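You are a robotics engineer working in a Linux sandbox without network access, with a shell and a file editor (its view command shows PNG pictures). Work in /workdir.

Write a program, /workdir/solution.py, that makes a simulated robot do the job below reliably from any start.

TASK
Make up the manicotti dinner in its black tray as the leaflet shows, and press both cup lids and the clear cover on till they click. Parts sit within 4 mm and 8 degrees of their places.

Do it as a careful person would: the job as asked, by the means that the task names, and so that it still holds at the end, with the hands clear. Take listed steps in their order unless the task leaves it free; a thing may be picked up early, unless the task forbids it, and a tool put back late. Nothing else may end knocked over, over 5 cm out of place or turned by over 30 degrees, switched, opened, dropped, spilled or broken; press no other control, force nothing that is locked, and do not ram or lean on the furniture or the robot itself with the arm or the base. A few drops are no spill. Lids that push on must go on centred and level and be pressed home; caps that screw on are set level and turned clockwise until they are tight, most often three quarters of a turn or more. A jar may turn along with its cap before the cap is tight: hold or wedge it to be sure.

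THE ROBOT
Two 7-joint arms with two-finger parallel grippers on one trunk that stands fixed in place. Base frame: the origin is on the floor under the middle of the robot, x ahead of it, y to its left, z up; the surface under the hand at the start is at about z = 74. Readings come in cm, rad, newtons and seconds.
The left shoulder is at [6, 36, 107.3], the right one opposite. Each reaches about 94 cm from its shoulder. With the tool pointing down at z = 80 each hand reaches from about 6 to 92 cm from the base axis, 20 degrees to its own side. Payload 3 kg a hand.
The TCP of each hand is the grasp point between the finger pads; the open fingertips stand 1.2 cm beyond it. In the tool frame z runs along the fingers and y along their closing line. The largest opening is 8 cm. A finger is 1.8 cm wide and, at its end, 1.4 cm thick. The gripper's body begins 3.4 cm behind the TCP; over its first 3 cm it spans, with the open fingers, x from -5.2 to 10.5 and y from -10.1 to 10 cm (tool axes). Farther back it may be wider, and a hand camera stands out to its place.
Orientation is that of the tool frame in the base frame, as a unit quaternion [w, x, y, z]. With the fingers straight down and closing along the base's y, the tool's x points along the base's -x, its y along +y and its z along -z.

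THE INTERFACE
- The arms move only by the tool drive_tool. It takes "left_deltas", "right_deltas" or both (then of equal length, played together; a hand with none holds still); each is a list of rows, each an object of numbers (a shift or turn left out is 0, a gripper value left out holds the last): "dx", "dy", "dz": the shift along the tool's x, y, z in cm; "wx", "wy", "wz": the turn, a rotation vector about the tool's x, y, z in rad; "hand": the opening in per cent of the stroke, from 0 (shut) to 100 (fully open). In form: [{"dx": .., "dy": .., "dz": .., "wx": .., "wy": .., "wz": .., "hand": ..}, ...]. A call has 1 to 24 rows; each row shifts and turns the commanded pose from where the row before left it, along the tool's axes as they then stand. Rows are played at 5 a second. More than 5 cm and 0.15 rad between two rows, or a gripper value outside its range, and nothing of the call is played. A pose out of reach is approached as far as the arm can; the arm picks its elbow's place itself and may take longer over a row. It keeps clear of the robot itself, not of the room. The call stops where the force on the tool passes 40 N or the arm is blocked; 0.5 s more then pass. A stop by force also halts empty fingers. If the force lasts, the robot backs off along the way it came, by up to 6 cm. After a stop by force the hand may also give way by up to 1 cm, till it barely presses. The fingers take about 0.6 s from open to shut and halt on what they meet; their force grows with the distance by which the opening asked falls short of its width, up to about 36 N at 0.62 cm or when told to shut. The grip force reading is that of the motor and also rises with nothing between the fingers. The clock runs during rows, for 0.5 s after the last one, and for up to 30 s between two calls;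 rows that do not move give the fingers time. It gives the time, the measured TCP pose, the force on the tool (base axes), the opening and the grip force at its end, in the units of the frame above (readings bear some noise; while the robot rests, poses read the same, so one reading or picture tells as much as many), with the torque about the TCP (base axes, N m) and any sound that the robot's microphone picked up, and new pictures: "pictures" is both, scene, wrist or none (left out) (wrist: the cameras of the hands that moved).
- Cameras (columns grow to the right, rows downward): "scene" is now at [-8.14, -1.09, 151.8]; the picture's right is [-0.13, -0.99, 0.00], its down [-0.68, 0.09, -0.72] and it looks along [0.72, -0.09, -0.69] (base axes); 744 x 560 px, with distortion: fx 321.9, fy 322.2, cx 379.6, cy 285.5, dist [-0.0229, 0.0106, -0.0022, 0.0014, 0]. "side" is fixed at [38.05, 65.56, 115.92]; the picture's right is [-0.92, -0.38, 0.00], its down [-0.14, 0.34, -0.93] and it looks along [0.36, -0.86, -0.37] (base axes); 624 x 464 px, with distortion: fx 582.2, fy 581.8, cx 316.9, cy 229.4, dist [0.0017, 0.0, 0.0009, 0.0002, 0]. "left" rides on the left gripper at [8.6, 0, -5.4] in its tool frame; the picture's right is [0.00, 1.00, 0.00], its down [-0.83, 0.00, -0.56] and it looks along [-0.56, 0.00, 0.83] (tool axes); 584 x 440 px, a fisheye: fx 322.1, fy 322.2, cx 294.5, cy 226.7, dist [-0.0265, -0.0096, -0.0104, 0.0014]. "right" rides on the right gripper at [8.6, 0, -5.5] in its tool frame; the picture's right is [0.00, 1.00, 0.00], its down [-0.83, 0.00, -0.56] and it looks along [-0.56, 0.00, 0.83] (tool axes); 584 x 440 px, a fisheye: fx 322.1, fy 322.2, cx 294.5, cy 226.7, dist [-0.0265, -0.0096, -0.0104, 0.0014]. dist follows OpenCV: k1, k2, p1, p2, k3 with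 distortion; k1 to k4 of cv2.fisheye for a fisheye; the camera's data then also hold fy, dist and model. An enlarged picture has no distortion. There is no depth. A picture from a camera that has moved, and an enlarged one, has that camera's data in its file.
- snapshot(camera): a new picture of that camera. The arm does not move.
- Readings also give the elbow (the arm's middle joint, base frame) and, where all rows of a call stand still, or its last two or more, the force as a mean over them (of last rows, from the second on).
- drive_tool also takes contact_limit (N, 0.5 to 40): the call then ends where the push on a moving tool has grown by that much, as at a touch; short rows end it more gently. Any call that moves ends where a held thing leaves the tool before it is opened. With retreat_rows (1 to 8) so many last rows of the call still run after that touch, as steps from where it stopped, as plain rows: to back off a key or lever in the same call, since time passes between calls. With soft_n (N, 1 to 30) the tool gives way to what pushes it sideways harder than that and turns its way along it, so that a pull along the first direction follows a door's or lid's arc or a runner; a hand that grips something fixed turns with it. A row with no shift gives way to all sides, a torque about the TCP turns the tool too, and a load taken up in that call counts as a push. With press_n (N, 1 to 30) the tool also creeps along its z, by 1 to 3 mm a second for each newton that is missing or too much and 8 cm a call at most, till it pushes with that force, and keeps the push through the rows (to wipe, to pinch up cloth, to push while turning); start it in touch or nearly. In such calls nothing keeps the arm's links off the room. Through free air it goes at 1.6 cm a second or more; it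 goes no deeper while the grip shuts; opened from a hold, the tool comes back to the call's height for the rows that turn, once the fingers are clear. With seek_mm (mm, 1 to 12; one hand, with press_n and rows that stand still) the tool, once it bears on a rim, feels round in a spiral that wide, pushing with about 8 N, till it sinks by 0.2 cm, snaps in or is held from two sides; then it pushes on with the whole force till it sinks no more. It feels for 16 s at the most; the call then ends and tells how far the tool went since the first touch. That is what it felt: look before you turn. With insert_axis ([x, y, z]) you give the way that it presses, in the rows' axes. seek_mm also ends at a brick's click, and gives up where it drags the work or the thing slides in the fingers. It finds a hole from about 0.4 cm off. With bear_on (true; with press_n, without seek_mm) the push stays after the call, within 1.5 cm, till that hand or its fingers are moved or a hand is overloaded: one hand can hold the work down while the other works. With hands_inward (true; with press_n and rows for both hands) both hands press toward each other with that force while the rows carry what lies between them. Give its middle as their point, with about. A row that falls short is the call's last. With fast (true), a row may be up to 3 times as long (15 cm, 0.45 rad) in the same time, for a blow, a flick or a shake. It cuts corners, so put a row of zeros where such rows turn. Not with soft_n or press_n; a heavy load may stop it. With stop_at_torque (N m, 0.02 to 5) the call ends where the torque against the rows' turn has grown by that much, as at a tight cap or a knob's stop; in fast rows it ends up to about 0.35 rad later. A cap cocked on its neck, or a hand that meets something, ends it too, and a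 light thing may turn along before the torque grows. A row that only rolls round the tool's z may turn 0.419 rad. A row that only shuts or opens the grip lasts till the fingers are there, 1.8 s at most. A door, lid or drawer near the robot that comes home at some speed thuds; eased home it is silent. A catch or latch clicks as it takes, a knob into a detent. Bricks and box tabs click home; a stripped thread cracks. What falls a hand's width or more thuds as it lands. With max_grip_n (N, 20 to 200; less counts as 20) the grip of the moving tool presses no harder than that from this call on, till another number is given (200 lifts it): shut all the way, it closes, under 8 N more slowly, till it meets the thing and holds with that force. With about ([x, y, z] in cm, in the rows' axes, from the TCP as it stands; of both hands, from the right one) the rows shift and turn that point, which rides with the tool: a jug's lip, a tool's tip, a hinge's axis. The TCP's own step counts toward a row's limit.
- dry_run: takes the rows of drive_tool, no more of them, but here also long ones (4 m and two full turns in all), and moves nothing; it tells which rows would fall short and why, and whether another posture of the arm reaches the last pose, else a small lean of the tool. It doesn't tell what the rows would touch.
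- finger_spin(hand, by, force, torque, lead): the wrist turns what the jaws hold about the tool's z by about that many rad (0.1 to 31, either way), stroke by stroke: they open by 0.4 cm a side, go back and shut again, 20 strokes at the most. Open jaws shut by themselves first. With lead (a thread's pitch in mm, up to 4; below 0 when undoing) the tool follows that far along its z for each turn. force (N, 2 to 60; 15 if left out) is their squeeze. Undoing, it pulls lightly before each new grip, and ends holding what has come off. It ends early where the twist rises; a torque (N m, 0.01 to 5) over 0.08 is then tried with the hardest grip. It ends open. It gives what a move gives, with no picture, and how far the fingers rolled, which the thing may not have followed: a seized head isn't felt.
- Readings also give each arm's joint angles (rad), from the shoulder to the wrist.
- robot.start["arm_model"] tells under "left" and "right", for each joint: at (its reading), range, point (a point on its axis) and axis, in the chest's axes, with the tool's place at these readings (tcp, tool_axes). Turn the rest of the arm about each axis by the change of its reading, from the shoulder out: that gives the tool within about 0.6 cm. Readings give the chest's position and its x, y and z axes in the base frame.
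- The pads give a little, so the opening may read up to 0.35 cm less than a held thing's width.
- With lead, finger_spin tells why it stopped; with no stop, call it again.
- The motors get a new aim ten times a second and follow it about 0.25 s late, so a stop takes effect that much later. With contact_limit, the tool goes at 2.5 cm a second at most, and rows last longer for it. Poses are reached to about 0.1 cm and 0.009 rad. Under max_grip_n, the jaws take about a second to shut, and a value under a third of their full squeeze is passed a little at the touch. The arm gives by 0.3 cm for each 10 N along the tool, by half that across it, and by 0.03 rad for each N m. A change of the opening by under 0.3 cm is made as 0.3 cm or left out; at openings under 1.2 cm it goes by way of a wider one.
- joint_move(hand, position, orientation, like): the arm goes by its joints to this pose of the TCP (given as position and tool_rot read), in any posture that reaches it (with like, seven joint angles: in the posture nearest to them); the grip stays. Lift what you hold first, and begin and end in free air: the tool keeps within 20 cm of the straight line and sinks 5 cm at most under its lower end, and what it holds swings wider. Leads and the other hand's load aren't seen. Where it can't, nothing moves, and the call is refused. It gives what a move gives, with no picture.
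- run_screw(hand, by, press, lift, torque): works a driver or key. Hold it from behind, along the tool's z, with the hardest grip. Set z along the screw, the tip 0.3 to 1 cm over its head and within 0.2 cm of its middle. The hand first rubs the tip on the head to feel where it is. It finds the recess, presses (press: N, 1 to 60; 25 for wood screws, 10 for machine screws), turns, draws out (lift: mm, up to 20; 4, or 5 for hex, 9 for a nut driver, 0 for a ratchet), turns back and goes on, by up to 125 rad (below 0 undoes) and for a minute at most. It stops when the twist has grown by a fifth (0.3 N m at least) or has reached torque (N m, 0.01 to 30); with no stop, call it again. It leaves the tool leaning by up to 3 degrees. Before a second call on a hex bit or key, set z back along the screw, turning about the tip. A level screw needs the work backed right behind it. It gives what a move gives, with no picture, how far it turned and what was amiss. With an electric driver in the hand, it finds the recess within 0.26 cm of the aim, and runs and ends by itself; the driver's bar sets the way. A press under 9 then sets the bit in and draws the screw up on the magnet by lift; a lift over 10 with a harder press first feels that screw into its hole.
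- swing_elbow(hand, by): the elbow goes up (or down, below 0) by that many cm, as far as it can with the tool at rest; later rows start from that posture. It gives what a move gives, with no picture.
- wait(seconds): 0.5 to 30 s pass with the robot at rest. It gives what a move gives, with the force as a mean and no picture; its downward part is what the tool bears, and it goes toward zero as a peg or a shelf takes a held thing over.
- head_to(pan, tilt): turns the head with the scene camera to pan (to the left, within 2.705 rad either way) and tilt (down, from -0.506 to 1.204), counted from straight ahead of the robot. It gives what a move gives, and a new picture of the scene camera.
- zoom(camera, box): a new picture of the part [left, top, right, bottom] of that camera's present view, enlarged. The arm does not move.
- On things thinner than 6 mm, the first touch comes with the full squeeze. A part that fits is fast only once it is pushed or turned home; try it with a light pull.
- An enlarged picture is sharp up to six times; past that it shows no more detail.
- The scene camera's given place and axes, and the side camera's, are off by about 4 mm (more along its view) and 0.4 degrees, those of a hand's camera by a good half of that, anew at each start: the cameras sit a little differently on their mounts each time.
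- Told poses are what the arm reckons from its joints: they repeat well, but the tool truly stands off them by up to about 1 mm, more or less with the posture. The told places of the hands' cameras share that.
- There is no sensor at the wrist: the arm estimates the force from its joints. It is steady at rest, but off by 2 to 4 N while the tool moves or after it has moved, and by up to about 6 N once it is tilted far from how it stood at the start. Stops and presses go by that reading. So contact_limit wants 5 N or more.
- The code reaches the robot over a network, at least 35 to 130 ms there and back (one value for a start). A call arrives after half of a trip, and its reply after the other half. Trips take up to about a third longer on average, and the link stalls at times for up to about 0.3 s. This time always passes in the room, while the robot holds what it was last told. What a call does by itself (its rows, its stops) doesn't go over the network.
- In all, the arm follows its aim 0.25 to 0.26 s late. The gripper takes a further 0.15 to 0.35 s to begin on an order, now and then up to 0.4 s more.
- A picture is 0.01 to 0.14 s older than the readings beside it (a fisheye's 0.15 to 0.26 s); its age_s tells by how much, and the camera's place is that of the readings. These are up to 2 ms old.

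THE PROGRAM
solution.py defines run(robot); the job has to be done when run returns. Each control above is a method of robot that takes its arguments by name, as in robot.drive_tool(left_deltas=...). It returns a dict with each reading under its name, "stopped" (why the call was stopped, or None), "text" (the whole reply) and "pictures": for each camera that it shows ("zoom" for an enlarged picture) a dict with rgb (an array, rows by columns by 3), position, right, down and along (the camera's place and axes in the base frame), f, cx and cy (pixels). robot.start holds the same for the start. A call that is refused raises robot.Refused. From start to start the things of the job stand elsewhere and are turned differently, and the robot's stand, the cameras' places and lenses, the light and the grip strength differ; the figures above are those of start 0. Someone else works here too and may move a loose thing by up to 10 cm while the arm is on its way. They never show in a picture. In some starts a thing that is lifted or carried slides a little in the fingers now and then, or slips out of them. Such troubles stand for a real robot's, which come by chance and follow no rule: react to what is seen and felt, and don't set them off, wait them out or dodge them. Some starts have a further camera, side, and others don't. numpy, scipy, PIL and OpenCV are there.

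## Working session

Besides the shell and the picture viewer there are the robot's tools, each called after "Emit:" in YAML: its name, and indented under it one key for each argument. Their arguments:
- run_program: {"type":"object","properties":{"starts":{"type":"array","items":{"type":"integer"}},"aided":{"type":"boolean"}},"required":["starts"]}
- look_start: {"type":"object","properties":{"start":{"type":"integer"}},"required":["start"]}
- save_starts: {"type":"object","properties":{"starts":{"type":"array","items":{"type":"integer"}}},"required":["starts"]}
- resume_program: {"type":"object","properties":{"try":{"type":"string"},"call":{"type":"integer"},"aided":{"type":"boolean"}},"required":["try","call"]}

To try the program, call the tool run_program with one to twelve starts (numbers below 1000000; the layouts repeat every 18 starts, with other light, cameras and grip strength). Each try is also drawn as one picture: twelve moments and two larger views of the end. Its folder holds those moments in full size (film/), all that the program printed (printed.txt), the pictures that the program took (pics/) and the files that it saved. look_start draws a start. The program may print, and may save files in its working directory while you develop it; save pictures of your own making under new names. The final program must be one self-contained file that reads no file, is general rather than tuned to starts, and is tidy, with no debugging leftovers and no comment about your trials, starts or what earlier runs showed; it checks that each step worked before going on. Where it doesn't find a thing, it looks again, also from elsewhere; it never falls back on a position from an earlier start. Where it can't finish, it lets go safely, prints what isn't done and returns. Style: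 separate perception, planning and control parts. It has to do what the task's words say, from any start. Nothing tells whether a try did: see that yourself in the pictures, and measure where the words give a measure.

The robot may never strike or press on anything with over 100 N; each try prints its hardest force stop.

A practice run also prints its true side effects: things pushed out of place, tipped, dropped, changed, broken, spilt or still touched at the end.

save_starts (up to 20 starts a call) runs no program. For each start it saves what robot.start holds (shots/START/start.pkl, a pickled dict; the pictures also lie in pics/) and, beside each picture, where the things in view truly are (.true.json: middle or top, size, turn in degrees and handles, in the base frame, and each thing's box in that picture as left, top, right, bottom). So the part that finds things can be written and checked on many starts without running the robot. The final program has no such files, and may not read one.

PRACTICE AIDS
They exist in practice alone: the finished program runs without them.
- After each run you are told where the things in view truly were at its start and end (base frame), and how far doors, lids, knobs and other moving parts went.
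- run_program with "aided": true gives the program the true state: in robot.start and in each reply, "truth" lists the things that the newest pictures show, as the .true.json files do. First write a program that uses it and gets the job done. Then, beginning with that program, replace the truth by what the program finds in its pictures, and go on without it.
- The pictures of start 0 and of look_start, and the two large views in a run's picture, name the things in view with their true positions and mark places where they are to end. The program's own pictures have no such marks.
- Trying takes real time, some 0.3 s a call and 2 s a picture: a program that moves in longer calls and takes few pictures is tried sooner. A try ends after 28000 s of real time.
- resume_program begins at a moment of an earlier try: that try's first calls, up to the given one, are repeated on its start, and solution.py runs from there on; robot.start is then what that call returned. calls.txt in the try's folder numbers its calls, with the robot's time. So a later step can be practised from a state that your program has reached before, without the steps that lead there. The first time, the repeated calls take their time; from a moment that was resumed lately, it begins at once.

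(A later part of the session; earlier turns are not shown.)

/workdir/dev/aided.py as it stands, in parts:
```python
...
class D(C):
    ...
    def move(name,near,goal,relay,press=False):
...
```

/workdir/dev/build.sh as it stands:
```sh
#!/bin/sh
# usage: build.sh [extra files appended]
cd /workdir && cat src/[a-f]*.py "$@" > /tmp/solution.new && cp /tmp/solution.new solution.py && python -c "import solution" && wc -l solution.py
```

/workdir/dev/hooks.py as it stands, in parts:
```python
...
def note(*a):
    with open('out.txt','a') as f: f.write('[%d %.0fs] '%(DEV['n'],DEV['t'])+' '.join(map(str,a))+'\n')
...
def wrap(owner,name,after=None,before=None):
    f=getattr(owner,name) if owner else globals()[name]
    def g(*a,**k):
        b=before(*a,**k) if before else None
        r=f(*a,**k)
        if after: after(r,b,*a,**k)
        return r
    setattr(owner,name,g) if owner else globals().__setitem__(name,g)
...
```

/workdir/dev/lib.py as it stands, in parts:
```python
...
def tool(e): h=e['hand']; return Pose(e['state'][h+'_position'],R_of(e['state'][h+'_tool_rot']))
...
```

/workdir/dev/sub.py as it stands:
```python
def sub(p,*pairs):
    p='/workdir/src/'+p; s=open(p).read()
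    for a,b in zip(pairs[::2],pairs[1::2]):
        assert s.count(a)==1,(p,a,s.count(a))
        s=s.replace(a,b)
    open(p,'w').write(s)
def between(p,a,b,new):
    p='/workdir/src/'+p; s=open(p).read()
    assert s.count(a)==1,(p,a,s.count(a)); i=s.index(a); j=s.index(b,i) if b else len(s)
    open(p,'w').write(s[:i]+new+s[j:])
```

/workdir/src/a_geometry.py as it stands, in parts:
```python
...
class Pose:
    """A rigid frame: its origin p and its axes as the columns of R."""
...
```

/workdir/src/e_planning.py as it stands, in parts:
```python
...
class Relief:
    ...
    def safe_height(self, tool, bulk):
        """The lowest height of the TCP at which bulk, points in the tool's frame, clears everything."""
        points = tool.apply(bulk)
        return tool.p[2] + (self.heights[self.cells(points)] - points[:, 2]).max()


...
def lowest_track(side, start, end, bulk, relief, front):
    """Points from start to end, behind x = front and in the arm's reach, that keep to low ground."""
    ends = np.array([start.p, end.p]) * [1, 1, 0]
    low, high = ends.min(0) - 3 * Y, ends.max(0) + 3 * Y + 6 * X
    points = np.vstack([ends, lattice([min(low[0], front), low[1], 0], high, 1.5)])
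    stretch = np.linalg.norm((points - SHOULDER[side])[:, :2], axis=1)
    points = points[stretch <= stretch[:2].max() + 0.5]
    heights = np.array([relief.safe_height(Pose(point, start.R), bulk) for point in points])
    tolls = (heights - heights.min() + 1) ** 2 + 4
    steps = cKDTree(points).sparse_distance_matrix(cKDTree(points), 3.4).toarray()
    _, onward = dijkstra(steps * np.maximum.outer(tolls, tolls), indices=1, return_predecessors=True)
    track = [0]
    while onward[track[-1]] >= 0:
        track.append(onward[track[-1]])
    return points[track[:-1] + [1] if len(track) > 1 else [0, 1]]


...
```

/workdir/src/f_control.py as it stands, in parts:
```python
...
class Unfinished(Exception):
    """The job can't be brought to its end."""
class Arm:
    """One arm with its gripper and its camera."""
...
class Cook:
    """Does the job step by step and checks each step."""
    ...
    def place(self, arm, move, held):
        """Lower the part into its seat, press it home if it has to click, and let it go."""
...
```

View /tmp/c1.png

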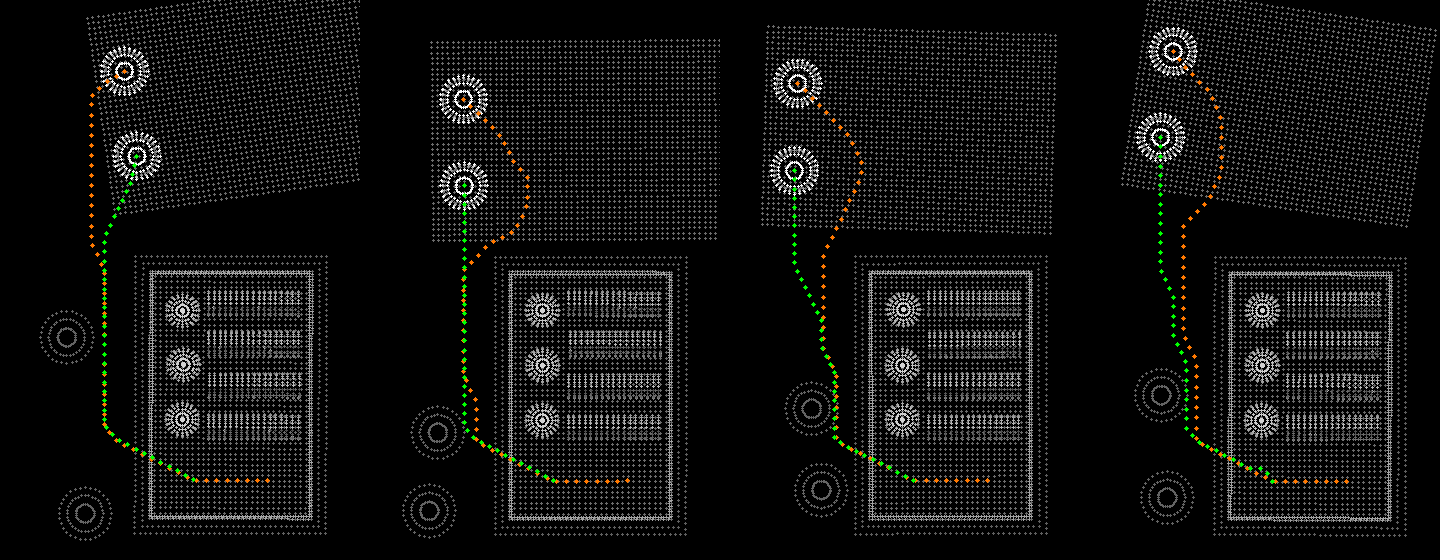

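```bash
cd /workdir && python - <<'E'
exec(open('dev/sub.py').read())
sub('e_planning.py','''    points = points[stretch <= stretch[:2].max() + 0.5]
    heights = np.array([relief.safe_height(Pose(point, start.R), bulk) for point in points])
''','''    points = points[stretch <= stretch[:2].max() + 1.0]
    heights = np.array([relief.safe_height(Pose(point, start.R), bulk * [1.25, 1.25, 1]) for point in points])
''')
E
dev/build.sh && OPENBLAS_NUM_THREADS=1 timeout 300 python /tmp/c7.py
```

```text
1794 solution.py
033_start23 marinara cup right back cup pocket 57 0.0s min reach 1.8 2.5 2.5 4.2 6.1 6.1 6.1 6.1 6.1 4.2 2.5 1.3 2.3 2.3 2.3 2.3 2.3 2.3 1.5 1.3 3.2 3.9 3.9 3.9 3.9 3.2 2.5 2.5 2.5 2.6
033_start23 pesto cup right front cup pocket 44 0.0s min reach 2.2 2.5 2.5 2.5 2.5 2.5 2.5 1.9 2.3 2.3 2.3 2.3 2.3 2.3 2.3 1.3 1.7 3.3 3.9 3.9 3.9 3.9 3.4
033_start28 marinara cup right back cup pocket 58 0.0s min reach 1.4 2.5 3.7 3.7 2.5 2.5 2.5 2.5 2.5 3.7 3.9 3.9 2.9 1.7 1.3 1.3 1.3 1.6 2.3 2.3 2.3 3.9 3.9 3.9 3.9 3.9 2.5 2.5 2.5 2.5
033_start28 pesto cup right front cup pocket 40 0.0s min reach 7.1 2.5 2.5 2.5 2.5 2.5 2.5 1.3 1.3 1.3 1.3 1.7 2.3 2.3 2.6 3.9 3.9 3.9 3.9 3.9 3.3
033_start36 marinara cup right back cup pocket 58 0.0s min reach 2.4 2.5 3.7 3.7 2.9 2.5 2.5 2.5 2.5 2.5 2.5 2.5 1.7 1.3 1.3 1.3 2.3 2.3 2.3 2.3 2.3 3.9 3.9 3.9 3.9 3.9 2.5 2.5 2.5 2.5
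033_start36 pesto cup right front cup pocket 42 0.0s min reach 8.6 2.5 2.5 2.5 2.5 2.5 2.5 1.3 1.3 1.3 1.3 2.3 2.3 2.3 2.3 2.4 3.9 3.9 3.9 3.9 3.9 3.3
033_start43 marinara cup right back cup pocket 60 0.0s min reach 2.5 2.5 2.5 2.5 2.5 2.5 2.5 2.5 2.5 2.5 2.5 2.5 1.7 1.3 1.3 1.3 1.3 2.3 2.3 2.3 2.3 2.3 3.9 3.9 3.9 3.9 3.9 2.5 2.5 2.5 2.5
033_start43 pesto cup right front cup pocket 44 0.0s min reach 5.6 2.5 2.5 2.5 2.5 2.5 2.5 1.3 1.3 1.3 1.3 1.7 2.3 2.3 2.3 2.3 2.3 3.3 3.9 3.9 3.9 3.9 3.3
```

View /tmp/c1.png

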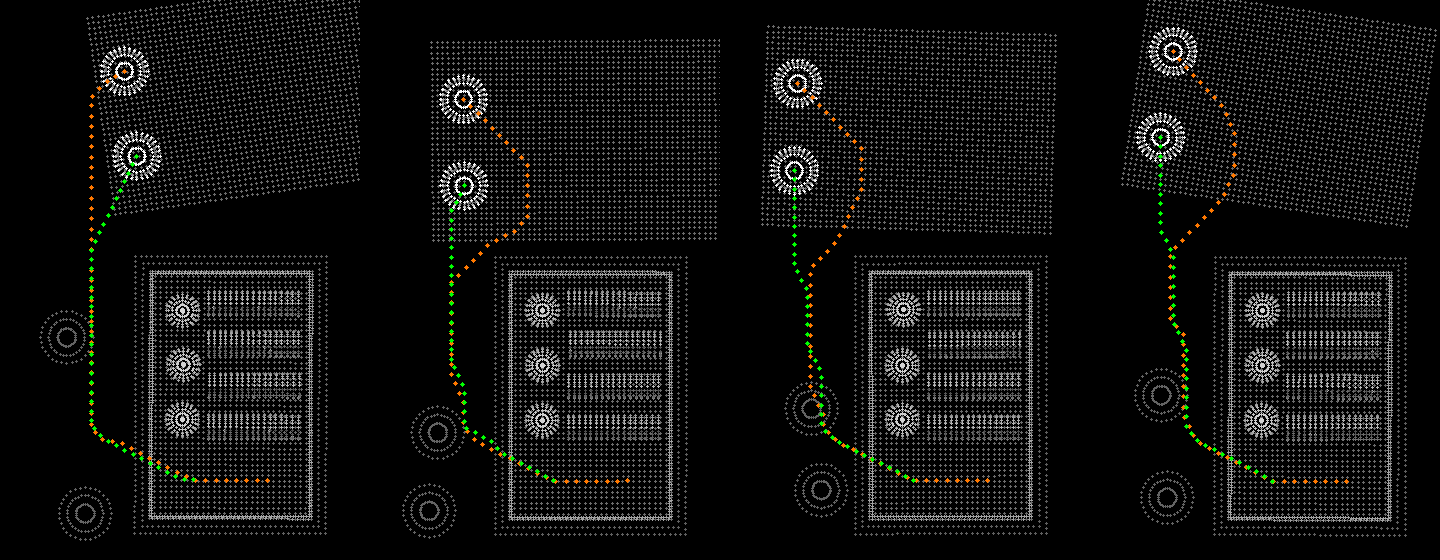

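```bash
cd /workdir && sed -i 's/bulk \* \[1.25, 1.25, 1\]/bulk * [1.15, 1.15, 1]/' src/e_planning.py && OPENBLAS_NUM_THREADS=1 timeout 300 python /tmp/c7.py | cut -c1-220
cat > dev/cupdrops.py <<'E'
# ---- practice: let cups fall on purpose, anywhere along the carry ----
DROP=dict(left=None,rng=None,done={})
def _arm_drop(c,arm,move,held):
    if DROP['rng'] is None: DROP['rng']=np.random.default_rng(int(arm.robot.start['pictures']['scene']['rgb'].sum())+SEED)
    k=move.part.kind.name; DROP['left']=None
    if move.seat.name!='board' and DROP['done'].get(k,0)<2 and DROP['rng'].random()<ODDS.get(k,0):
        DROP['done'][k]=DROP['done'].get(k,0)+1
        n=12+np.linalg.norm(move.place.tool.p-arm.aim.p)/1.25
        DROP['left']=int(DROP['rng'].uniform(2,n))
wrap(Cook,'carry',lambda *a:DROP.__setitem__('left',None),before=_arm_drop)
_drive=Arm.drive
def _dropping(arm,rows,end,**o):
    k=DROP['left']
    if k is not None and arm.hold is not None:
        if k>=len(rows): DROP['left']=k-len(rows)
        else:
            DROP['left']=None; k=min(k,21)
            rows=[dict(r) for r in rows[:k+3]]; rows[k]['hand']=100*min(arm.opening+0.7,8)/8; rows+=[{}]*(len(rows)<24)
            note('DROP at row',k)
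    return _drive(arm,rows,end,**o)
Arm.drive=_dropping
SEED=2
ODDS={"marinara cup":0.9,"pesto cup":0.9}

_adv=Cook.advance
def _advance(c,seat):
    if seat.clicks: raise Unfinished('practice ends before the lids')
    return _adv(c,seat)
Cook.advance=_advance
E
dev/build.sh dev/hooks.py dev/cupdrops.py
```

```text
033_start23 marinara cup right back cup pocket 57 0.0s min reach 1.8 2.5 3.1 4.3 6.1 6.1 6.1 6.1 6.1 4.2 2.5 1.3 2.3 2.3 2.3 2.3 2.3 2.3 2.3 1.5 3.2 3.9 3.9 3.9 3.9 3.2 2.5 2.5 2.5 2.6
033_start23 pesto cup right front cup pocket 44 0.0s min reach 2.2 2.5 2.5 2.5 2.5 2.5 2.5 1.9 2.3 2.3 2.3 2.3 2.3 2.3 2.3 1.3 1.7 3.3 3.9 3.9 3.9 3.9 3.4
033_start28 marinara cup right back cup pocket 58 0.0s min reach 1.4 2.5 3.7 3.7 2.5 2.5 2.5 2.5 2.5 3.7 3.9 3.9 2.9 1.7 1.3 1.3 1.3 1.6 2.3 2.3 2.3 3.9 3.9 3.9 3.9 3.9 2.5 2.5 2.5 2.5
033_start28 pesto cup right front cup pocket 40 0.0s min reach 7.1 2.5 2.5 2.5 2.5 2.5 2.5 1.3 1.3 1.3 1.3 1.7 2.3 2.3 2.6 3.9 3.9 3.9 3.9 3.9 3.3
033_start36 marinara cup right back cup pocket 57 0.0s min reach 2.6 2.5 3.7 3.7 3.7 2.5 2.5 2.5 2.5 2.5 2.5 2.5 1.3 1.3 1.3 1.3 2.3 2.3 2.3 2.3 3.2 3.9 3.9 3.9 3.9 3.1 2.5 2.5 2.5 2.6
033_start36 pesto cup right front cup pocket 42 0.0s min reach 8.6 2.5 2.5 2.5 2.5 2.5 2.5 1.3 1.3 1.3 1.3 2.3 2.3 2.3 2.3 2.4 3.9 3.9 3.9 3.9 3.9 3.3
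033_start43 marinara cup right back cup pocket 59 0.0s min reach 2.5 2.5 2.5 2.5 2.5 2.5 2.5 2.5 2.5 2.5 2.5 2.5 1.3 1.3 1.3 1.3 1.5 2.3 2.3 2.3 2.3 3.2 3.9 3.9 3.9 3.9 3.1 2.5 2.5 2.5 2.6
033_start43 pesto cup right front cup pocket 44 0.0s min reach 5.6 2.5 2.5 2.5 2.5 2.5 2.5 1.3 1.3 1.3 1.3 1.7 2.3 2.3 2.3 2.3 2.7 3.9 3.9 3.9 3.9 3.9 3.3
1899 solution.py
```

Emit:
run_program:
  starts: [23,28,36,39,41,43]
  aided: true

```text
start 23: the program ran to its end; ended at 574 s after 365 calls; force stops 0; side effects: none; picture: runs/035_start23/film.png
truly, at the start (base frame, cm): frozen cheese manicotti middle [84.8, 27.8, 76.6], turned -79.0 degrees; frozen spinach manicotti middle [86.2, 17.6, 76.6], turned -86.0 degrees; frozen cheese manicotti middle [85.5, 22.7, 76.6], turned -80.0 degrees; frozen spinach manicotti middle [87.0, 12.4, 76.6], turned -84.0 degrees; frozen meatball middle [73.7, 25.2, 76.9], turned -82.0 degrees; frozen meatball middle [75.3, 18.6, 76.9], turned -32.0 degrees; frozen meatball middle [75.7, 11.8, 76.9], turned 18.0 degrees; marinara portion cup middle [65.8, 22.1, 77.0], turned -82.0 degrees; pesto portion cup middle [67.2, 12.6, 77.0], turned -82.0 degrees; portion cup lid middle [59.5, -7.6, 74.5], turned -93.0 degrees; portion cup lid middle [61.6, -27.2, 74.5], turned -119.0 degrees; dome cover middle [77.4, -46.1, 76.6], turned 3.0 degrees; dinner tray middle [77.6, -14.0, 75.3], turned -90.0 degrees; prep board middle [78.2, 19.0, 74.6], turned -82.0 degrees
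truly, at the end (base frame, cm): frozen cheese manicotti middle [80.2, -12.9, 75.8], turned -90.0 degrees; frozen spinach manicotti middle [80.3, -8.4, 75.8], turned -90.0 degrees; frozen cheese manicotti middle [80.2, -3.8, 75.8], turned -90.0 degrees; frozen spinach manicotti middle [80.1, -17.6, 75.8], turned -90.0 degrees; frozen meatball middle [72.3, -4.4, 76.1], turned -97.0 degrees; frozen meatball middle [72.3, -10.5, 76.1], turned -47.0 degrees; frozen meatball middle [72.2, -16.7, 76.1], turned -12.0 degrees; marinara portion cup middle [81.8, -23.3, 76.2], turned -112.0 degrees; pesto portion cup middle [73.6, -23.3, 76.2], turned -56.0 degrees; portion cup lid middle [58.9, -7.8, 74.5], turned -95.0 degrees; portion cup lid middle [61.6, -27.2, 74.5], turned -119.0 degrees; dome cover middle [77.4, -46.1, 76.6], turned 3.0 degrees
pesto cup for the front cup pocket: the part slipped out of the fingers
pesto cup for the front cup pocket: the part slipped out of the fingers
Giving up: practice ends before the lids.
Not done: cup lid (top of the marinara cup), cup lid (top of the pesto cup), clear cover (tray's rim)

start 28: the program ran to its end; ended at 658 s after 408 calls; force stops 0; side effects: none; picture: runs/035_start28/film.png
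truly, at the start (base frame, cm): frozen cheese manicotti middle [83.1, 22.1, 76.6], turned -87.0 degrees; frozen spinach manicotti middle [83.1, 11.7, 76.6], turned -94.0 degrees; frozen cheese manicotti middle [83.1, 16.9, 76.6], turned -88.0 degrees; frozen spinach manicotti middle [83.2, 6.5, 76.6], turned -92.0 degrees; frozen meatball middle [71.8, 21.0, 76.9], turned -90.0 degrees; frozen meatball middle [72.4, 14.2, 76.9], turned -40.0 degrees; frozen meatball middle [71.9, 7.4, 76.9], turned 10.0 degrees; marinara portion cup middle [63.5, 18.9, 77.0], turned -90.0 degrees; pesto portion cup middle [63.6, 9.3, 77.0], turned -90.0 degrees; portion cup lid middle [60.7, -18.1, 74.5], turned -93.0 degrees; portion cup lid middle [59.8, -26.8, 74.5], turned -107.0 degrees; dome cover middle [80.9, -48.5, 76.6], turned -11.0 degrees; prep board middle [75.3, 14.2, 74.6], turned -90.0 degrees; dinner tray middle [77.6, -14.0, 75.3], turned -90.0 degrees
truly, at the end (base frame, cm): frozen cheese manicotti middle [80.2, -12.9, 75.8], turned -90.0 degrees; frozen spinach manicotti middle [80.2, -8.3, 75.8], turned -90.0 degrees; frozen cheese manicotti middle [80.2, -3.7, 75.8], turned -90.0 degrees; frozen spinach manicotti middle [80.2, -17.5, 75.8], turned -90.0 degrees; frozen meatball middle [72.3, -4.5, 76.1], turned -104.0 degrees; frozen meatball middle [72.3, -10.6, 76.1], turned -55.0 degrees; frozen meatball middle [72.3, -16.7, 76.1], turned 26.0 degrees; marinara portion cup middle [81.8, -23.4, 76.2], turned -78.0 degrees; pesto portion cup middle [73.5, -23.4, 76.2], turned -66.0 degrees; portion cup lid middle [57.2, -17.5, 74.5], turned -94.0 degrees; portion cup lid middle [59.8, -26.8, 74.5], turned -107.0 degrees; dome cover middle [80.9,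 -48.5, 76.6], turned -11.0 degrees
marinara cup for the back cup pocket: the part slipped out of the fingers
marinara cup for the back cup pocket: the part slipped out of the fingers
pesto cup for the front cup pocket: the part slipped out of the fingers
pesto cup for the front cup pocket: the part slipped out of the fingers
Giving up: practice ends before the lids.
Not done: cup lid (top of the marinara cup), cup lid (top of the pesto cup), clear cover (tray's rim)

start 36: the program ran to its end; ended at 661 s after 422 calls; force stops 0; side effects: none; picture: runs/035_start36/film.png
truly, at the start (base frame, cm): frozen cheese manicotti middle [80.3, 22.9, 76.6], turned -89.0 degrees; frozen spinach manicotti middle [79.9, 12.5, 76.6], turned -96.0 degrees; frozen cheese manicotti middle [80.1, 17.7, 76.6], turned -90.0 degrees; frozen spinach manicotti middle [79.7, 7.3, 76.6], turned -94.0 degrees; frozen meatball middle [69.0, 22.3, 76.9], turned -92.0 degrees; frozen meatball middle [69.3, 15.5, 76.9], turned -42.0 degrees; frozen meatball middle [68.5, 8.7, 76.9], turned 8.0 degrees; marinara portion cup middle [60.6, 20.6, 77.0], turned -92.0 degrees; pesto portion cup middle [60.2, 11.0, 77.0], turned -92.0 degrees; portion cup lid middle [62.2, -15.4, 74.5], turned -86.0 degrees; portion cup lid middle [63.3, -24.5, 74.5], turned -93.0 degrees; dome cover middle [71.5, -44.1, 76.6], turned 6.0 degrees; dinner tray middle [77.6, -14.0, 75.3], turned -90.0 degrees; prep board middle [72.2, 15.4, 74.6], turned -92.0 degrees
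truly, at the end (base frame, cm): frozen cheese manicotti middle [80.2, -3.8, 75.8], turned -90.0 degrees; frozen spinach manicotti middle [80.2, -8.3, 75.8], turned -90.0 degrees; frozen cheese manicotti middle [80.1, -13.0, 75.8], turned -90.0 degrees; frozen spinach manicotti middle [80.2, -17.6, 75.8], turned -90.0 degrees; frozen meatball middle [72.3, -4.5, 76.1], turned -107.0 degrees; frozen meatball middle [72.2, -10.6, 76.1], turned -58.0 degrees; frozen meatball middle [72.3, -16.7, 76.1], turned 23.0 degrees; marinara portion cup middle [81.7, -23.3, 76.2], turned -175.0 degrees; pesto portion cup middle [73.5, -23.4, 76.2], turned -75.0 degrees; portion cup lid middle [58.8, -11.4, 74.5], turned -110.0 degrees; portion cup lid middle [63.1, -30.5, 74.5], turned -100.0 degrees; dome cover middle [71.5, -44.1, 76.6], turned 6.0 degrees
marinara cup for the back cup pocket: the part slipped out of the fingers
marinara cup for the back cup pocket: the part slipped out of the fingers
pesto cup for the front cup pocket: the part slipped out of the fingers
pesto cup for the front cup pocket: the part slipped out of the fingers
Giving up: practice ends before the lids.
Not done: cup lid (top of the marinara cup), cup lid (top of the pesto cup), clear cover (tray's rim)

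start 39: the program ran to its end; ended at 629 s after 394 calls; force stops 0; side effects: none; picture: runs/035_start39/film.png
truly, at the start (base frame, cm): frozen cheese manicotti middle [83.4, 22.2, 76.6], turned -99.0 degrees; frozen spinach manicotti middle [81.3, 12.0, 76.6], turned -106.0 degrees; frozen cheese manicotti middle [82.4, 17.1, 76.6], turned -100.0 degrees; frozen spinach manicotti middle [80.3, 6.9, 76.6], turned -104.0 degrees; frozen meatball middle [72.2, 23.5, 76.9], turned -102.0 degrees; frozen meatball middle [71.4, 16.7, 76.9], turned -52.0 degrees; frozen meatball middle [69.4, 10.1, 76.9], turned -2.0 degrees; marinara portion cup middle [63.6, 23.2, 77.0], turned -102.0 degrees; pesto portion cup middle [61.7, 13.8, 77.0], turned -102.0 degrees; portion cup lid middle [60.6, -10.1, 74.5], turned -86.0 degrees; portion cup lid middle [61.9, -24.0, 74.5], turned -78.0 degrees; dome cover middle [71.1, -43.7, 76.6], turned -8.0 degrees; prep board middle [74.2, 16.1, 74.6], turned -102.0 degrees; dinner tray middle [77.6, -14.0, 75.3], turned -90.0 degrees
truly, at the end (base frame, cm): frozen cheese manicotti middle [80.1, -3.6, 75.8], turned -90.0 degrees; frozen spinach manicotti middle [80.1, -8.4, 75.8], turned -89.0 degrees; frozen cheese manicotti middle [80.2, -12.8, 75.8], turned -90.0 degrees; frozen spinach manicotti middle [80.2, -17.4, 75.8], turned -90.0 degrees; frozen meatball middle [72.2, -4.5, 76.1], turned -117.0 degrees; frozen meatball middle [72.2, -10.6, 76.2], turned -67.0 degrees; frozen meatball middle [72.2, -16.7, 76.1], turned 13.0 degrees; marinara portion cup middle [81.7, -23.4, 76.2], turned -134.0 degrees; pesto portion cup middle [73.5, -23.4, 76.2], turned -59.0 degrees; portion cup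 lid middle [60.0, -10.5, 74.5], turned -86.0 degrees; portion cup lid middle [61.9, -24.0, 74.5], turned -78.0 degrees; dome cover middle [71.1, -43.7, 76.6], turned -8.0 degrees
cheese manicotti for the slot 1: the part slipped out of the fingers
marinara cup for the back cup pocket: the part slipped out of the fingers
marinara cup for the back cup pocket: the part slipped out of the fingers
pesto cup for the front cup pocket: the part slipped out of the fingers
pesto cup for the front cup pocket: the part slipped out of the fingers
Giving up: practice ends before the lids.
Not done: cup lid (top of the marinara cup), cup lid (top of the pesto cup), clear cover (tray's rim)

start 41: the program ran to its end; ended at 731 s after 458 calls; force stops 0; side effects: none; picture: runs/035_start41/film.png
truly, at the start (base frame, cm): frozen cheese manicotti middle [84.8, 27.8, 76.6], turned -79.0 degrees; frozen spinach manicotti middle [86.2, 17.5, 76.6], turned -86.0 degrees; frozen cheese manicotti middle [85.5, 22.7, 76.6], turned -80.0 degrees; frozen spinach manicotti middle [87.0, 12.4, 76.6], turned -84.0 degrees; frozen meatball middle [73.7, 25.2, 76.9], turned -82.0 degrees; frozen meatball middle [75.3, 18.6, 76.9], turned -32.0 degrees; frozen meatball middle [75.7, 11.8, 76.9], turned 18.0 degrees; marinara portion cup middle [65.8, 22.1, 77.0], turned -82.0 degrees; pesto portion cup middle [67.2, 12.6, 77.0], turned -82.0 degrees; portion cup lid middle [59.5, -7.6, 74.5], turned -93.0 degrees; portion cup lid middle [61.6, -27.2, 74.5], turned -119.0 degrees; dome cover middle [77.4, -46.2, 76.6], turned 3.0 degrees; dinner tray middle [77.6, -14.0, 75.3], turned -90.0 degrees; prep board middle [78.2, 19.0, 74.6], turned -82.0 degrees
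truly, at the end (base frame, cm): frozen cheese manicotti middle [80.3, -13.0, 75.8], turned -89.0 degrees; frozen spinach manicotti middle [80.2, -8.4, 75.8], turned -90.0 degrees; frozen cheese manicotti middle [80.2, -3.8, 75.8], turned -90.0 degrees; frozen spinach manicotti middle [80.2, -17.6, 75.8], turned -90.0 degrees; frozen meatball middle [72.3, -4.6, 76.1], turned -97.0 degrees; frozen meatball middle [72.3, -10.7, 76.1], turned -47.0 degrees; frozen meatball middle [72.3, -16.8, 76.1], turned 17.0 degrees; marinara portion cup middle [81.7, -23.5, 76.2], turned -162.0 degrees; pesto portion cup middle [73.6, -23.5, 76.2], turned -97.0 degrees; portion cup lid middle [59.5, -7.6, 74.5], turned -93.0 degrees; portion cup lid middle [61.6, -27.2, 74.5], turned -119.0 degrees; dome cover middle [77.4, -46.2, 76.6], turned 3.0 degrees
marinara cup for the back cup pocket: the part slipped out of the fingers
marinara cup for the back cup pocket: the part slipped out of the fingers
Giving up: practice ends before the lids.
Not done: cup lid (top of the marinara cup), cup lid (top of the pesto cup), clear cover (tray's rim)

start 43: the program ran to its end; ended at 605 s after 380 calls; force stops 0; side effects: none; picture: runs/035_start43/film.png
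truly, at the start (base frame, cm): frozen cheese manicotti middle [82.1, 24.4, 76.6], turned -95.0 degrees; frozen spinach manicotti middle [80.6, 14.1, 76.6], turned -102.0 degrees; frozen cheese manicotti middle [81.4, 19.3, 76.6], turned -96.0 degrees; frozen spinach manicotti middle [79.9, 9.0, 76.6], turned -100.0 degrees; frozen meatball middle [70.8, 25.1, 76.9], turned -98.0 degrees; frozen meatball middle [70.4, 18.2, 76.9], turned -48.0 degrees; frozen meatball middle [68.9, 11.6, 76.9], turned 2.0 degrees; marinara portion cup middle [62.3, 24.3, 77.0], turned -98.0 degrees; pesto portion cup middle [60.9, 14.8, 77.0], turned -98.0 degrees; portion cup lid middle [61.1, -13.9, 74.5], turned -80.0 degrees; portion cup lid middle [61.8, -25.3, 74.5], turned -88.0 degrees; dome cover middle [80.0, -47.3, 76.6], turned 21.0 degrees; prep board middle [73.3, 17.8, 74.6], turned -98.0 degrees; dinner tray middle [77.6, -14.0, 75.3], turned -90.0 degrees
truly, at the end (base frame, cm): frozen cheese manicotti middle [80.3, -3.8, 75.8], turned -90.0 degrees; frozen spinach manicotti middle [80.1, -8.5, 75.8], turned -90.0 degrees; frozen cheese manicotti middle [80.1, -12.9, 75.8], turned -90.0 degrees; frozen spinach manicotti middle [80.1, -17.7, 75.8], turned -90.0 degrees; frozen meatball middle [72.2, -4.6, 76.1], turned -114.0 degrees; frozen meatball middle [72.2, -10.7, 76.1], turned -62.0 degrees; frozen meatball middle [72.2, -16.8, 76.1], turned 17.0 degrees; marinara portion cup middle [81.8, -23.5, 76.2], turned -92.0 degrees; pesto portion cup middle [73.6, -23.5, 76.2], turned 72.0 degrees; portion cup lid middle [61.3, -14.2, 74.5], turned -80.0 degrees; portion cup lid middle [59.5, -27.8, 74.5], turned -87.0 degrees; dome cover middle [80.0, -47.3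, 76.6], turned 21.0 degrees
marinara cup for the back cup pocket: the part slipped out of the fingers
marinara cup for the back cup pocket: the part slipped out of the fingers
pesto cup for the front cup pocket: the part slipped out of the fingers
pesto cup for the front cup pocket: the part slipped out of the fingers
Giving up: practice ends before the lids.
Not done: cup lid (top of the marinara cup), cup lid (top of the pesto cup), clear cover (tray's rim)
```

```bash
cd /workdir && for s in 28 36; do echo == $s; awk '/MOVE marinara/{f=1} f' runs/035_start$s/out.txt | grep -E 'MOVE|DROP|PRINT|STUDY|loose|DRAG|checked|BIG|stopped' | grep -v 'loose clear' | cut -c1-200; done
```

```text
== 28
[257 396s] MOVE marinara cup right -> back cup pocket cost 0.3 | [63.5  18.95 78.82] yaw 15 pitch 4 room 2.00 reach 2.0 | [ 81.72 -23.41  78.04] yaw 15 pitch 4 room 1.42 reach 4.8
[262 409s] DROP at row 16
[263 414s] PRINT marinara cup for the back cup pocket: the part slipped out of the fingers
[270 420s]   loose cup lid [ 59.71 -26.76  74.5 ] ERR [-0.09  0.04  0.  ] yaw 0.0 tilt 0.0/0 
[270 420s]   loose cup lid [ 59.24 -17.78  74.5 ] ERR [-0.06  0.02  0.  ] yaw 0.0 tilt 0.0/0 
[270 420s]   loose pesto cup [63.57  9.35 77.  ] ERR [-0.03  0.05  0.  ] yaw 0.0 tilt 0.0/0 
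[270 420s]   loose marinara cup [ 62.11 -18.48  78.16] ERR [-1.79  0.42  1.86] yaw 0.0 tilt 63.5/17 BIG
[279 438s]   STUDY 62 marinara cup q0.68 [ 63.9  -18.93  76.31] axis [ 0.27 -0.06  0.96] moved [ 1.79 -0.45 -1.85] ERR [-0.   -0.03  0.01] yaw 0.0 tilt 15.9/17 
[280 443s] MOVE marinara cup right -> back cup pocket cost 0.5 | [ 64.38 -19.03  78.04] yaw 16 pitch -14 room 2.00 reach 14.2 | [ 81.72 -23.41  78.  ] yaw 15 pitch 0 room 1.09 reach 3.4
[284 451s] DROP at row 16
[285 456s] PRINT marinara cup for the back cup pocket: the part slipped out of the fingers
[292 463s]   loose cup lid [ 59.12 -17.8   74.5 ] ERR [-0.08 -0.    0.  ] yaw 0.0 tilt 0.0/0 
[292 463s]   loose cup lid [ 59.7  -26.76  74.5 ] ERR [-0.1   0.04  0.  ] yaw 0.0 tilt 0.0/0 
[292 463s]   loose marinara cup [ 73.59 -23.44  76.2 ] ERR [-0.01 -0.04  0.  ] yaw 0.0 tilt 0.0/0 
[292 463s]   loose pesto cup [63.57  9.35 77.  ] ERR [-0.03  0.05  0.  ] yaw 0.0 tilt 0.0/0 
[298 472s] MOVE marinara cup right -> back cup pocket cost 0.0 | [ 73.63 -23.44  78.02] yaw -0 pitch 0 room 1.38 reach 11.3 | [ 81.72 -23.41  78.  ] yaw 15 pitch 0 room 1.09 reach 3.4
[313 495s]   checked True off [ 0.02 -0.01  0.03] click False
[319 501s] MOVE pesto cup right -> front cup pocket cost 0.1 | [63.55  9.36 78.78] yaw 15 pitch -0 room 2.00 reach 7.0 | [ 73.58 -23.4   78.  ] yaw 15 pitch -0 room 1.36 reach 11.4
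[323 509s] DROP at row 17
[324 514s] PRINT pesto cup for the front cup pocket: the part slipped out of the fingers
[331 521s]   loose cup lid [ 59.7  -26.76  74.5 ] ERR [-0.1   0.04  0.  ] yaw 0.0 tilt 0.0/0 
[331 521s]   loose cup lid [ 59.11 -17.81  74.5 ] ERR [-0.09 -0.01  0.  ] yaw 0.0 tilt 0.0/0 
[331 521s]   loose pesto cup [62.16 -7.37 75.8 ] ERR [0.06 0.03 0.  ] yaw 0.0 tilt 0.0/0 
[337 531s] MOVE pesto cup right -> front cup pocket cost 0.1 | [62.13 -7.35 77.6 ] yaw 0 pitch -0 room 2.00 reach 17.0 | [ 73.58 -23.4   78.  ] yaw 15 pitch -0 room 1.36 reach 11.4
[341 539s] DROP at row 16
[342 544s] PRINT pesto cup for the front cup pocket: the part slipped out of the fingers
[349 550s]   loose cup lid [ 57.13 -17.49  74.5 ] ERR [-0.07  0.01  0.  ] yaw 0.0 tilt 0.0/0 
[349 550s]   loose cup lid [ 59.7  -26.77  74.5 ] ERR [-0.1   0.03  0.  ] yaw 0.0 tilt 0.0/0 
[349 550s]   loose pesto cup [ 60.58 -18.29  75.8 ] ERR [-2.32  0.51 -0.5 ] yaw 0.0 tilt 0.0/81 BIG
[352 558s]   see close_in 83 pesto cup 11.0 0.71 [ 61.41 -18.26  75.08] 1 moved [ 0.83  0.04 -0.72] ERR [-1.49  0.54 -1.22] yaw 0.0 tilt 15.3/81 BIG
[361 572s]   STUDY 86 pesto cup q0.60 [ 62.95 -18.83  76.16] axis [-0.96  0.25  0.14] moved [ 1.54 -0.57  1.09] ERR [ 0.05 -0.03 -0.14] yaw 0.0 tilt 82.1/81 
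[363 584s] MOVE pesto cup left -> board cost 8.2 | [ 61.62 -18.49  76.35] yaw -15 pitch 32 room 1.67 reach 8.9 | [66.28 10.16 78.89] yaw -30 pitch -30 room 2.00 reach 3.4
[370 598s]   held 87 [-0.65  0.03  0.03] 4.2 q1.00 ERR [ 0.22 -0.14 -0.35] yaw 0.0 tilt 24.2/18 BIG
[373 600s]   held 88 [ 0.03 -0.03  0.01] 0.0 q1.00 ERR [ 0.23 -0.09 -0.36] yaw 0.0 tilt 19.9/14 BIG
[381 610s]   checked False off [ 0.14  0.09 -0.6 ] click False
[388 622s] MOVE pesto cup right -> front cup pocket cost 0.1 | [66.87  9.97 78.77] yaw 0 pitch -0 room 2.00 reach 4.0 | [ 73.58 -23.4   78.  ] yaw 15 pitch -0 room 1.36 reach 11.4
[398 645s]    drive_tool {'contact_limit': 5} [73.48, -23.43, 78.04] [2.8, 1.9, 0.9] stopped in row 9 (right hand): the force on the tool changed by as much as was asked; the  []
[404 651s]   checked True off [-0.01  0.03  0.01] click False
[407 654s] PRINT Giving up: practice ends before the lids.
[408 658s] PRINT Not done: cup lid (top of the marinara cup), cup lid (top of the pesto cup), clear cover (tray's rim)
== 36
[270 409s] MOVE marinara cup right -> back cup pocket cost 0.4 | [60.67 20.61 78.82] yaw 0 pitch 4 room 2.00 reach 2.5 | [ 81.73 -23.38  78.01] yaw 15 pitch 4 room 1.43 reach 4.7
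[275 422s] DROP at row 10
[276 425s] PRINT marinara cup for the back cup pocket: the part slipped out of the fingers
[283 432s]   loose cup lid [ 63.26 -24.46  74.5 ] ERR [-0.04  0.04  0.  ] yaw 0.0 tilt 0.0/0 
[283 432s]   loose cup lid [ 61.15 -17.36  74.5 ] ERR [-0.05  0.04  0.  ] yaw 0.0 tilt 0.0/0 
[283 432s]   loose pesto cup [60.23 11.01 77.  ] ERR [0.03 0.01 0.  ] yaw 0.0 tilt 0.0/0 
[283 432s]   loose marinara cup [ 63.52 -13.42  75.8 ] ERR [ 0.52 -0.12 -0.6 ] yaw 0.0 tilt 0.0/20 BIG
[295 453s]   STUDY 64 marinara cup q0.64 [ 63.03 -13.29  76.25] axis [0.11 0.27 0.96] moved [ 0.07  0.   -0.19] ERR [ 0.03  0.01 -0.15] yaw 0.0 tilt 16.9/20 
[296 457s] MOVE marinara cup right -> back cup pocket cost 0.5 | [ 63.23 -12.8   77.97] yaw 29 pitch -13 room 2.00 reach 13.9 | [ 81.73 -23.38  77.97] yaw 15 pitch 0 room 1.11 reach 3.4
[300 464s] DROP at row 11
[301 468s] PRINT marinara cup for the back cup pocket: the part slipped out of the fingers
[308 475s]   loose cup lid [ 58.77 -11.43  74.5 ] ERR [-0.03 -0.03  0.  ] yaw 0.0 tilt 0.0/0 
[308 475s]   loose cup lid [ 63.13 -30.48  74.5 ] ERR [0.03 0.02 0.  ] yaw 0.0 tilt 0.0/0 
[308 475s]   loose pesto cup [60.23 11.01 77.  ] ERR [0.03 0.01 0.  ] yaw 0.0 tilt 0.0/0 
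[308 475s]   loose marinara cup [ 61.32 -21.17  77.98] ERR [-1.48  0.43  1.68] yaw 0.0 tilt 131.5/80 BIG
[317 493s]   STUDY 71 marinara cup q0.77 [ 62.83 -21.69  76.32] axis [-0.88 -0.43  0.18] moved [ 1.51 -0.52 -1.66] ERR [ 0.03 -0.09  0.02] yaw 0.0 tilt 79.8/80 
[318 499s] MOVE marinara cup right -> board cost 8.4 | [ 61.56 -22.31  76.57] yaw 28 pitch 20 room 2.00 reach 27.7 | [70.07 11.49 78.94] yaw -51 pitch -42 room 2.00 reach 2.7
[337 528s]   checked False off [ 0.55 -0.5  -0.59] click False
[343 535s] MOVE marinara cup right -> back cup pocket cost 0.5 | [71.1  10.72 78.86] yaw 15 pitch 8 room 2.00 reach 2.6 | [ 81.73 -23.38  78.04] yaw 15 pitch 8 room 1.43 reach 6.0
[360 564s]   checked True off [-0.04  0.04  0.01] click False
[366 571s] MOVE pesto cup right -> front cup pocket cost 0.0 | [60.31 11.03 78.78] yaw 30 pitch -0 room 2.00 reach 8.4 | [ 73.6  -23.41  78.02] yaw 15 pitch -0 room 1.37 reach 11.4
[370 578s] DROP at row 4
[371 580s] PRINT pesto cup for the front cup pocket: the part slipped out of the fingers
[378 590s]   loose cup lid [ 63.14 -30.49  74.5 ] ERR [0.04 0.01 0.  ] yaw 0.0 tilt 0.0/0 
[378 590s]   loose cup lid [ 58.77 -11.43  74.5 ] ERR [-0.03 -0.03  0.  ] yaw 0.0 tilt 0.0/0 
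[378 590s]   loose pesto cup [60.33  7.43 77.  ] ERR [-0.07  0.03  0.  ] yaw 0.0 tilt 0.0/0 
[384 600s] MOVE pesto cup right -> front cup pocket cost 0.1 | [60.39  7.41 78.78] yaw 0 pitch -0 room 2.00 reach 10.6 | [ 73.6  -23.41  78.02] yaw 15 pitch -0 room 1.37 reach 11.4
[388 608s] DROP at row 7
[389 610s] PRINT pesto cup for the front cup pocket: the part slipped out of the fingers
[396 618s]   loose cup lid [ 63.14 -30.49  74.5 ] ERR [0.04 0.01 0.  ] yaw 0.0 tilt 0.0/0 
[396 618s]   loose cup lid [ 58.77 -11.43  74.5 ] ERR [-0.03 -0.03  0.  ] yaw 0.0 tilt 0.0/0 
[396 618s]   loose pesto cup [60.64  0.03 75.8 ] ERR [ 0.04 -0.07  0.  ] yaw 0.0 tilt 0.0/0 
[402 628s] MOVE pesto cup right -> front cup pocket cost 0.1 | [60.64  0.03 77.59] yaw 0 pitch -0 room 2.00 reach 14.6 | [ 73.6  -23.41  78.02] yaw 15 pitch -0 room 1.37 reach 11.4
[412 648s]    drive_tool {'contact_limit': 5} [73.56, -23.5, 78.09] [0.7, 0.3, -0.7] stopped in row 9 (right hand): the force on the tool changed by as much as was asked; the  []
[418 654s]   checked True off [ 0.04 -0.07 -0.  ] click False
[421 657s] PRINT Giving up: practice ends before the lids.
[422 661s] PRINT Not done: cup lid (top of the marinara cup), cup lid (top of the pesto cup), clear cover (tray's rim)
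```

```bash
cd /workdir && for s in 41; do echo == $s; cat runs/035_start$s/out.txt | grep -E 'MOVE|DROP|PRINT|STUDY|DRAG|checked|BIG|stopped' | cut -c1-200; done; grep -c swing runs/035_*/calls.txt
```

```text
== 41
[30 48s]   loose cheese manicotti [85.13 27.68 76.55] ERR [ 0.33 -0.12 -0.05] yaw 0.0 tilt 0.0/0 BIG
[36 60s] MOVE spinach manicotti left -> slot 1 cost 5.5 | [83.47 12.02 77.43] yaw 6 pitch 12 room 1.15 reach 2.5 | [76.67 -3.83 76.65] yaw -0 pitch 12 room 0.45 reach 2.2
[45 75s]    drive_tool {'contact_limit': 5} [76.5, -3.65, 77.36] [-1.0, 1.7, 0.9] stopped in row 8 (left hand): the force on the tool changed by as much as was asked; the c []
[47 78s]    drive_tool {'contact_limit': 5} [76.71, -3.8, 76.55] [-1.2, 1.1, 0.1] stopped in row 6 (left hand): the force on the tool changed by as much as was asked; the c []
[53 84s]   checked False off [-0.02 -0.02  0.  ] click False
[60 97s] MOVE spinach manicotti right -> slot 4 cost 1.3 | [80.27 -3.89 76.65] yaw -0 pitch 12 room 0.60 reach 2.5 | [ 80.23 -17.58  76.63] yaw -0 pitch 12 room 2.00 reach 7.1
[75 118s]   checked True off [-0.11  0.01  0.01] click False
[82 129s] MOVE cheese manicotti left -> slot 1 cost 6.3 | [81.3  27.13 77.45] yaw 11 pitch 12 room 1.05 reach 7.8 | [76.71 -3.85 76.67] yaw -0 pitch 12 room 0.45 reach 2.1
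[92 148s]    drive_tool {'contact_limit': 5} [76.66, -3.8, 76.61] [-1.1, 0.2, 0.7] stopped in row 9 (left hand): the force on the tool changed by as much as was asked; the c []
[98 154s]   checked False off [-0.06 -0.04  0.01] click False
[105 168s] MOVE cheese manicotti right -> slot 3 cost 2.0 | [80.24 -3.94 76.65] yaw -0 pitch 12 room 0.66 reach 2.6 | [ 80.24 -12.98  76.63] yaw -0 pitch 12 room 0.49 reach 5.8
[114 184s]    drive_tool {'contact_limit': 5} [80.38, -12.99, 76.61] [0.3, 0.1, 1.5] stopped in row 9 (right hand): the force on the tool changed by as much as was asked; the  []
[120 190s]   checked True off [-0.01  0.05  0.01] click False
[127 201s] MOVE spinach manicotti left -> slot 1 cost 6.8 | [82.71 17.28 77.43] yaw 4 pitch 12 room 0.71 reach 4.7 | [76.77 -3.86 76.65] yaw -0 pitch 12 room 0.45 reach 2.1
[136 218s]    drive_tool {'contact_limit': 5} [76.42, -3.74, 77.28] [0.9, 0.3, -0.3] stopped in row 8 (left hand): the force on the tool changed by as much as was asked; the c []
[144 227s]   checked False off [0.05 0.02 0.02] click False
[151 240s] MOVE spinach manicotti right -> slot 2 cost 2.3 | [80.36 -3.77 76.62] yaw 0 pitch 12 room 0.51 reach 2.4 | [80.26 -8.34 76.62] yaw -0 pitch 12 room 0.45 reach 4.2
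[160 254s]    drive_tool {'contact_limit': 5} [80.35, -8.39, 76.61] [-0.9, 0.0, -0.2] stopped in row 9 (right hand): the force on the tool changed by as much as was asked; the  []
[166 260s]   checked True off [-0.06  0.02  0.04] click False
[173 271s] MOVE cheese manicotti left -> slot 1 cost 2.4 | [81.98 22.05 77.45] yaw 10 pitch 12 room 2.00 reach 6.4 | [76.75 -3.81 76.65] yaw -0 pitch 12 room 0.45 reach 2.1
[183 289s]    drive_tool {'contact_limit': 5} [76.61, -3.66, 76.57] [-1.5, 0.7, -0.5] stopped in row 9 (left hand): the force on the tool changed by as much as was asked; the c []
[189 295s]   checked True off [-0.03  0.05  0.01] click False
[195 302s] MOVE meatball left -> round pocket 1 cost 2.0 | [75.63 11.8  77.37] yaw -15 pitch 0 room 1.75 reach 6.4 | [72.29 -4.48 76.51] yaw -30 pitch 0 room 0.86 reach 2.4
[204 318s]    drive_tool {'contact_limit': 5} [72.37, -4.53, 76.7] [-0.8, 1.0, -0.2] stopped in row 9 (left hand): the force on the tool changed by as much as was asked; the c []
[210 324s]   checked False off [0.01 0.01 0.02] click False
[217 336s] MOVE meatball right -> round pocket 3 cost 0.3 | [72.43 -4.59 76.52] yaw 0 pitch 0 room 0.88 reach 6.5 | [ 72.24 -16.75  76.54] yaw 15 pitch -0 room 2.00 reach 10.9
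[226 352s]    drive_tool {'contact_limit': 5} [72.33, -16.73, 76.52] [0.1, 0.2, 2.3] stopped in row 9 (right hand): the force on the tool changed by as much as was asked; the  []
[232 358s]   checked True off [ 0.07  0.03 -0.01] click False
[239 368s] MOVE meatball left -> round pocket 2 cost 0.7 | [75.27 18.57 77.45] yaw -15 pitch 12 room 2.00 reach 12.3 | [ 72.3  -10.7   76.66] yaw -30 pitch 12 room 0.97 reach 2.7
[248 385s]    drive_tool {'contact_limit': 5} [72.27, -10.61, 76.62] [-1.0, 0.8, 0.3] stopped in row 9 (left hand): the force on the tool changed by as much as was asked; the c []
[254 390s]   checked True off [ 0.12  0.05 -0.02] click False
[260 397s] MOVE meatball left -> round pocket 1 cost 0.2 | [73.7  25.26 77.36] yaw -15 pitch 0 room 2.00 reach 11.5 | [72.29 -4.57 76.53] yaw -30 pitch 0 room 0.86 reach 2.3
[269 414s]    drive_tool {'contact_limit': 5} [72.31, -4.57, 76.57] [0.0, 0.2, -0.2] stopped in row 9 (left hand): the force on the tool changed by as much as was asked; the c []
[275 420s]   checked True off [-0.    0.11  0.02] click False
[282 433s] MOVE marinara cup right -> back cup pocket cost 0.8 | [65.77 21.92 78.94] yaw 45 pitch 15 room 2.00 reach 1.8 | [ 81.71 -23.55  78.14] yaw 15 pitch 15 room 1.41 reach 8.0
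[286 441s] DROP at row 7
[287 444s] PRINT marinara cup for the back cup pocket: the part slipped out of the fingers
[294 452s]   loose marinara cup [55.93 16.88 78.54] ERR [-2.67 -0.42  2.24] yaw 0.0 tilt 34.1/81 BIG
[303 470s]   STUDY 66 marinara cup q0.70 [58.65 17.32 76.14] axis [-0.99 -0.04  0.14] moved [ 2.71  0.44 -2.4 ] ERR [ 0.05  0.02 -0.16] yaw 0.0 tilt 81.8/81 
[304 476s] MOVE marinara cup left -> board cost 8.2 | [57.28 17.27 76.34] yaw 1 pitch 32 room 2.00 reach 31.1 | [68.87 22.4  78.89] yaw -22 pitch -30 room 2.00 reach 4.8
[319 497s]   checked False off [ 0.2  -0.05 -0.58] click False
[325 503s] MOVE marinara cup left -> board cost 3.8 | [69.52 22.22 78.77] yaw -15 pitch -0 room 2.00 reach 15.2 | [67.13 19.79 78.8 ] yaw -22 pitch -0 room 1.09 reach 16.9
[334 518s]    drive_tool {'contact_limit': 5} [67.16, 19.9, 78.78] [-0.1, 1.7, 0.2] stopped in row 9 (left hand): the force on the tool changed by as much as was asked; the c []
[340 524s]   checked False off [-0.03  0.06 -0.03] click False
[347 535s] MOVE marinara cup right -> back cup pocket cost 0.8 | [67.1  19.73 78.95] yaw 30 pitch 15 room 1.42 reach 2.2 | [ 81.68 -23.57  78.16] yaw 15 pitch 15 room 1.41 reach 8.0
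[352 548s] DROP at row 20
[353 554s] PRINT marinara cup for the back cup pocket: the part slipped out of the fingers
[360 562s]   loose marinara cup [ 60.25 -20.66  77.95] ERR [-2.05  0.34  1.65] yaw 0.0 tilt 135.9/80 BIG
[369 579s]   STUDY 81 marinara cup q0.71 [ 62.38 -21.13  76.27] axis [-0.98 -0.05  0.17] moved [ 2.13 -0.47 -1.69] ERR [ 0.08 -0.13 -0.03] yaw 0.0 tilt 79.9/80 
[371 591s] MOVE marinara cup left -> board cost 8.3 | [ 61.02 -21.21  76.51] yaw 12 pitch 29 room 2.00 reach 7.4 | [68.84 22.39 78.89] yaw -22 pitch -30 room 2.00 reach 4.8
[387 618s]   checked False off [ 0.01  0.03 -0.58] click False
[393 623s] MOVE marinara cup left -> board cost 3.8 | [69.28 22.31 78.78] yaw -15 pitch -0 room 2.00 reach 15.5 | [67.1  19.78 78.8 ] yaw -22 pitch -0 room 1.00 reach 17.0
[408 645s]   checked False off [-0.03  0.02 -0.  ] click False
[415 658s] MOVE marinara cup right -> back cup pocket cost 0.8 | [67.05 19.68 78.95] yaw 30 pitch 15 room 1.41 reach 2.3 | [ 81.68 -23.56  78.15] yaw 15 pitch 15 room 1.41 reach 8.0
[426 684s]    drive_tool {'contact_limit': 5} [81.57, -23.6, 78.21] [-0.3, -0.9, 0.9] stopped in row 9 (right hand): the force on the tool changed by as much as was asked; the  []
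[432 689s]   checked True off [-0.09 -0.05  0.02] click False
[438 696s] MOVE pesto cup right -> front cup pocket cost 0.0 | [67.21 12.46 78.78] yaw 30 pitch -0 room 2.00 reach 2.2 | [ 73.6  -23.55  78.02] yaw 15 pitch -0 room 1.35 reach 11.4
[448 718s]    drive_tool {'contact_limit': 5} [73.6, -23.56, 77.88] [-0.2, -0.6, 1.9] stopped in row 9 (right hand): the force on the tool changed by as much as was asked; the  []
[454 724s]   checked True off [ 0.13 -0.06  0.  ] click False
[457 727s] PRINT Giving up: practice ends before the lids.
[458 731s] PRINT Not done: cup lid (top of the marinara cup), cup lid (top of the pesto cup), clear cover (tray's rim)
runs/035_start23/calls.txt:0
runs/035_start28/calls.txt:0
runs/035_start36/calls.txt:0
runs/035_start39/calls.txt:0
runs/035_start41/calls.txt:0
runs/035_start43/calls.txt:0
```

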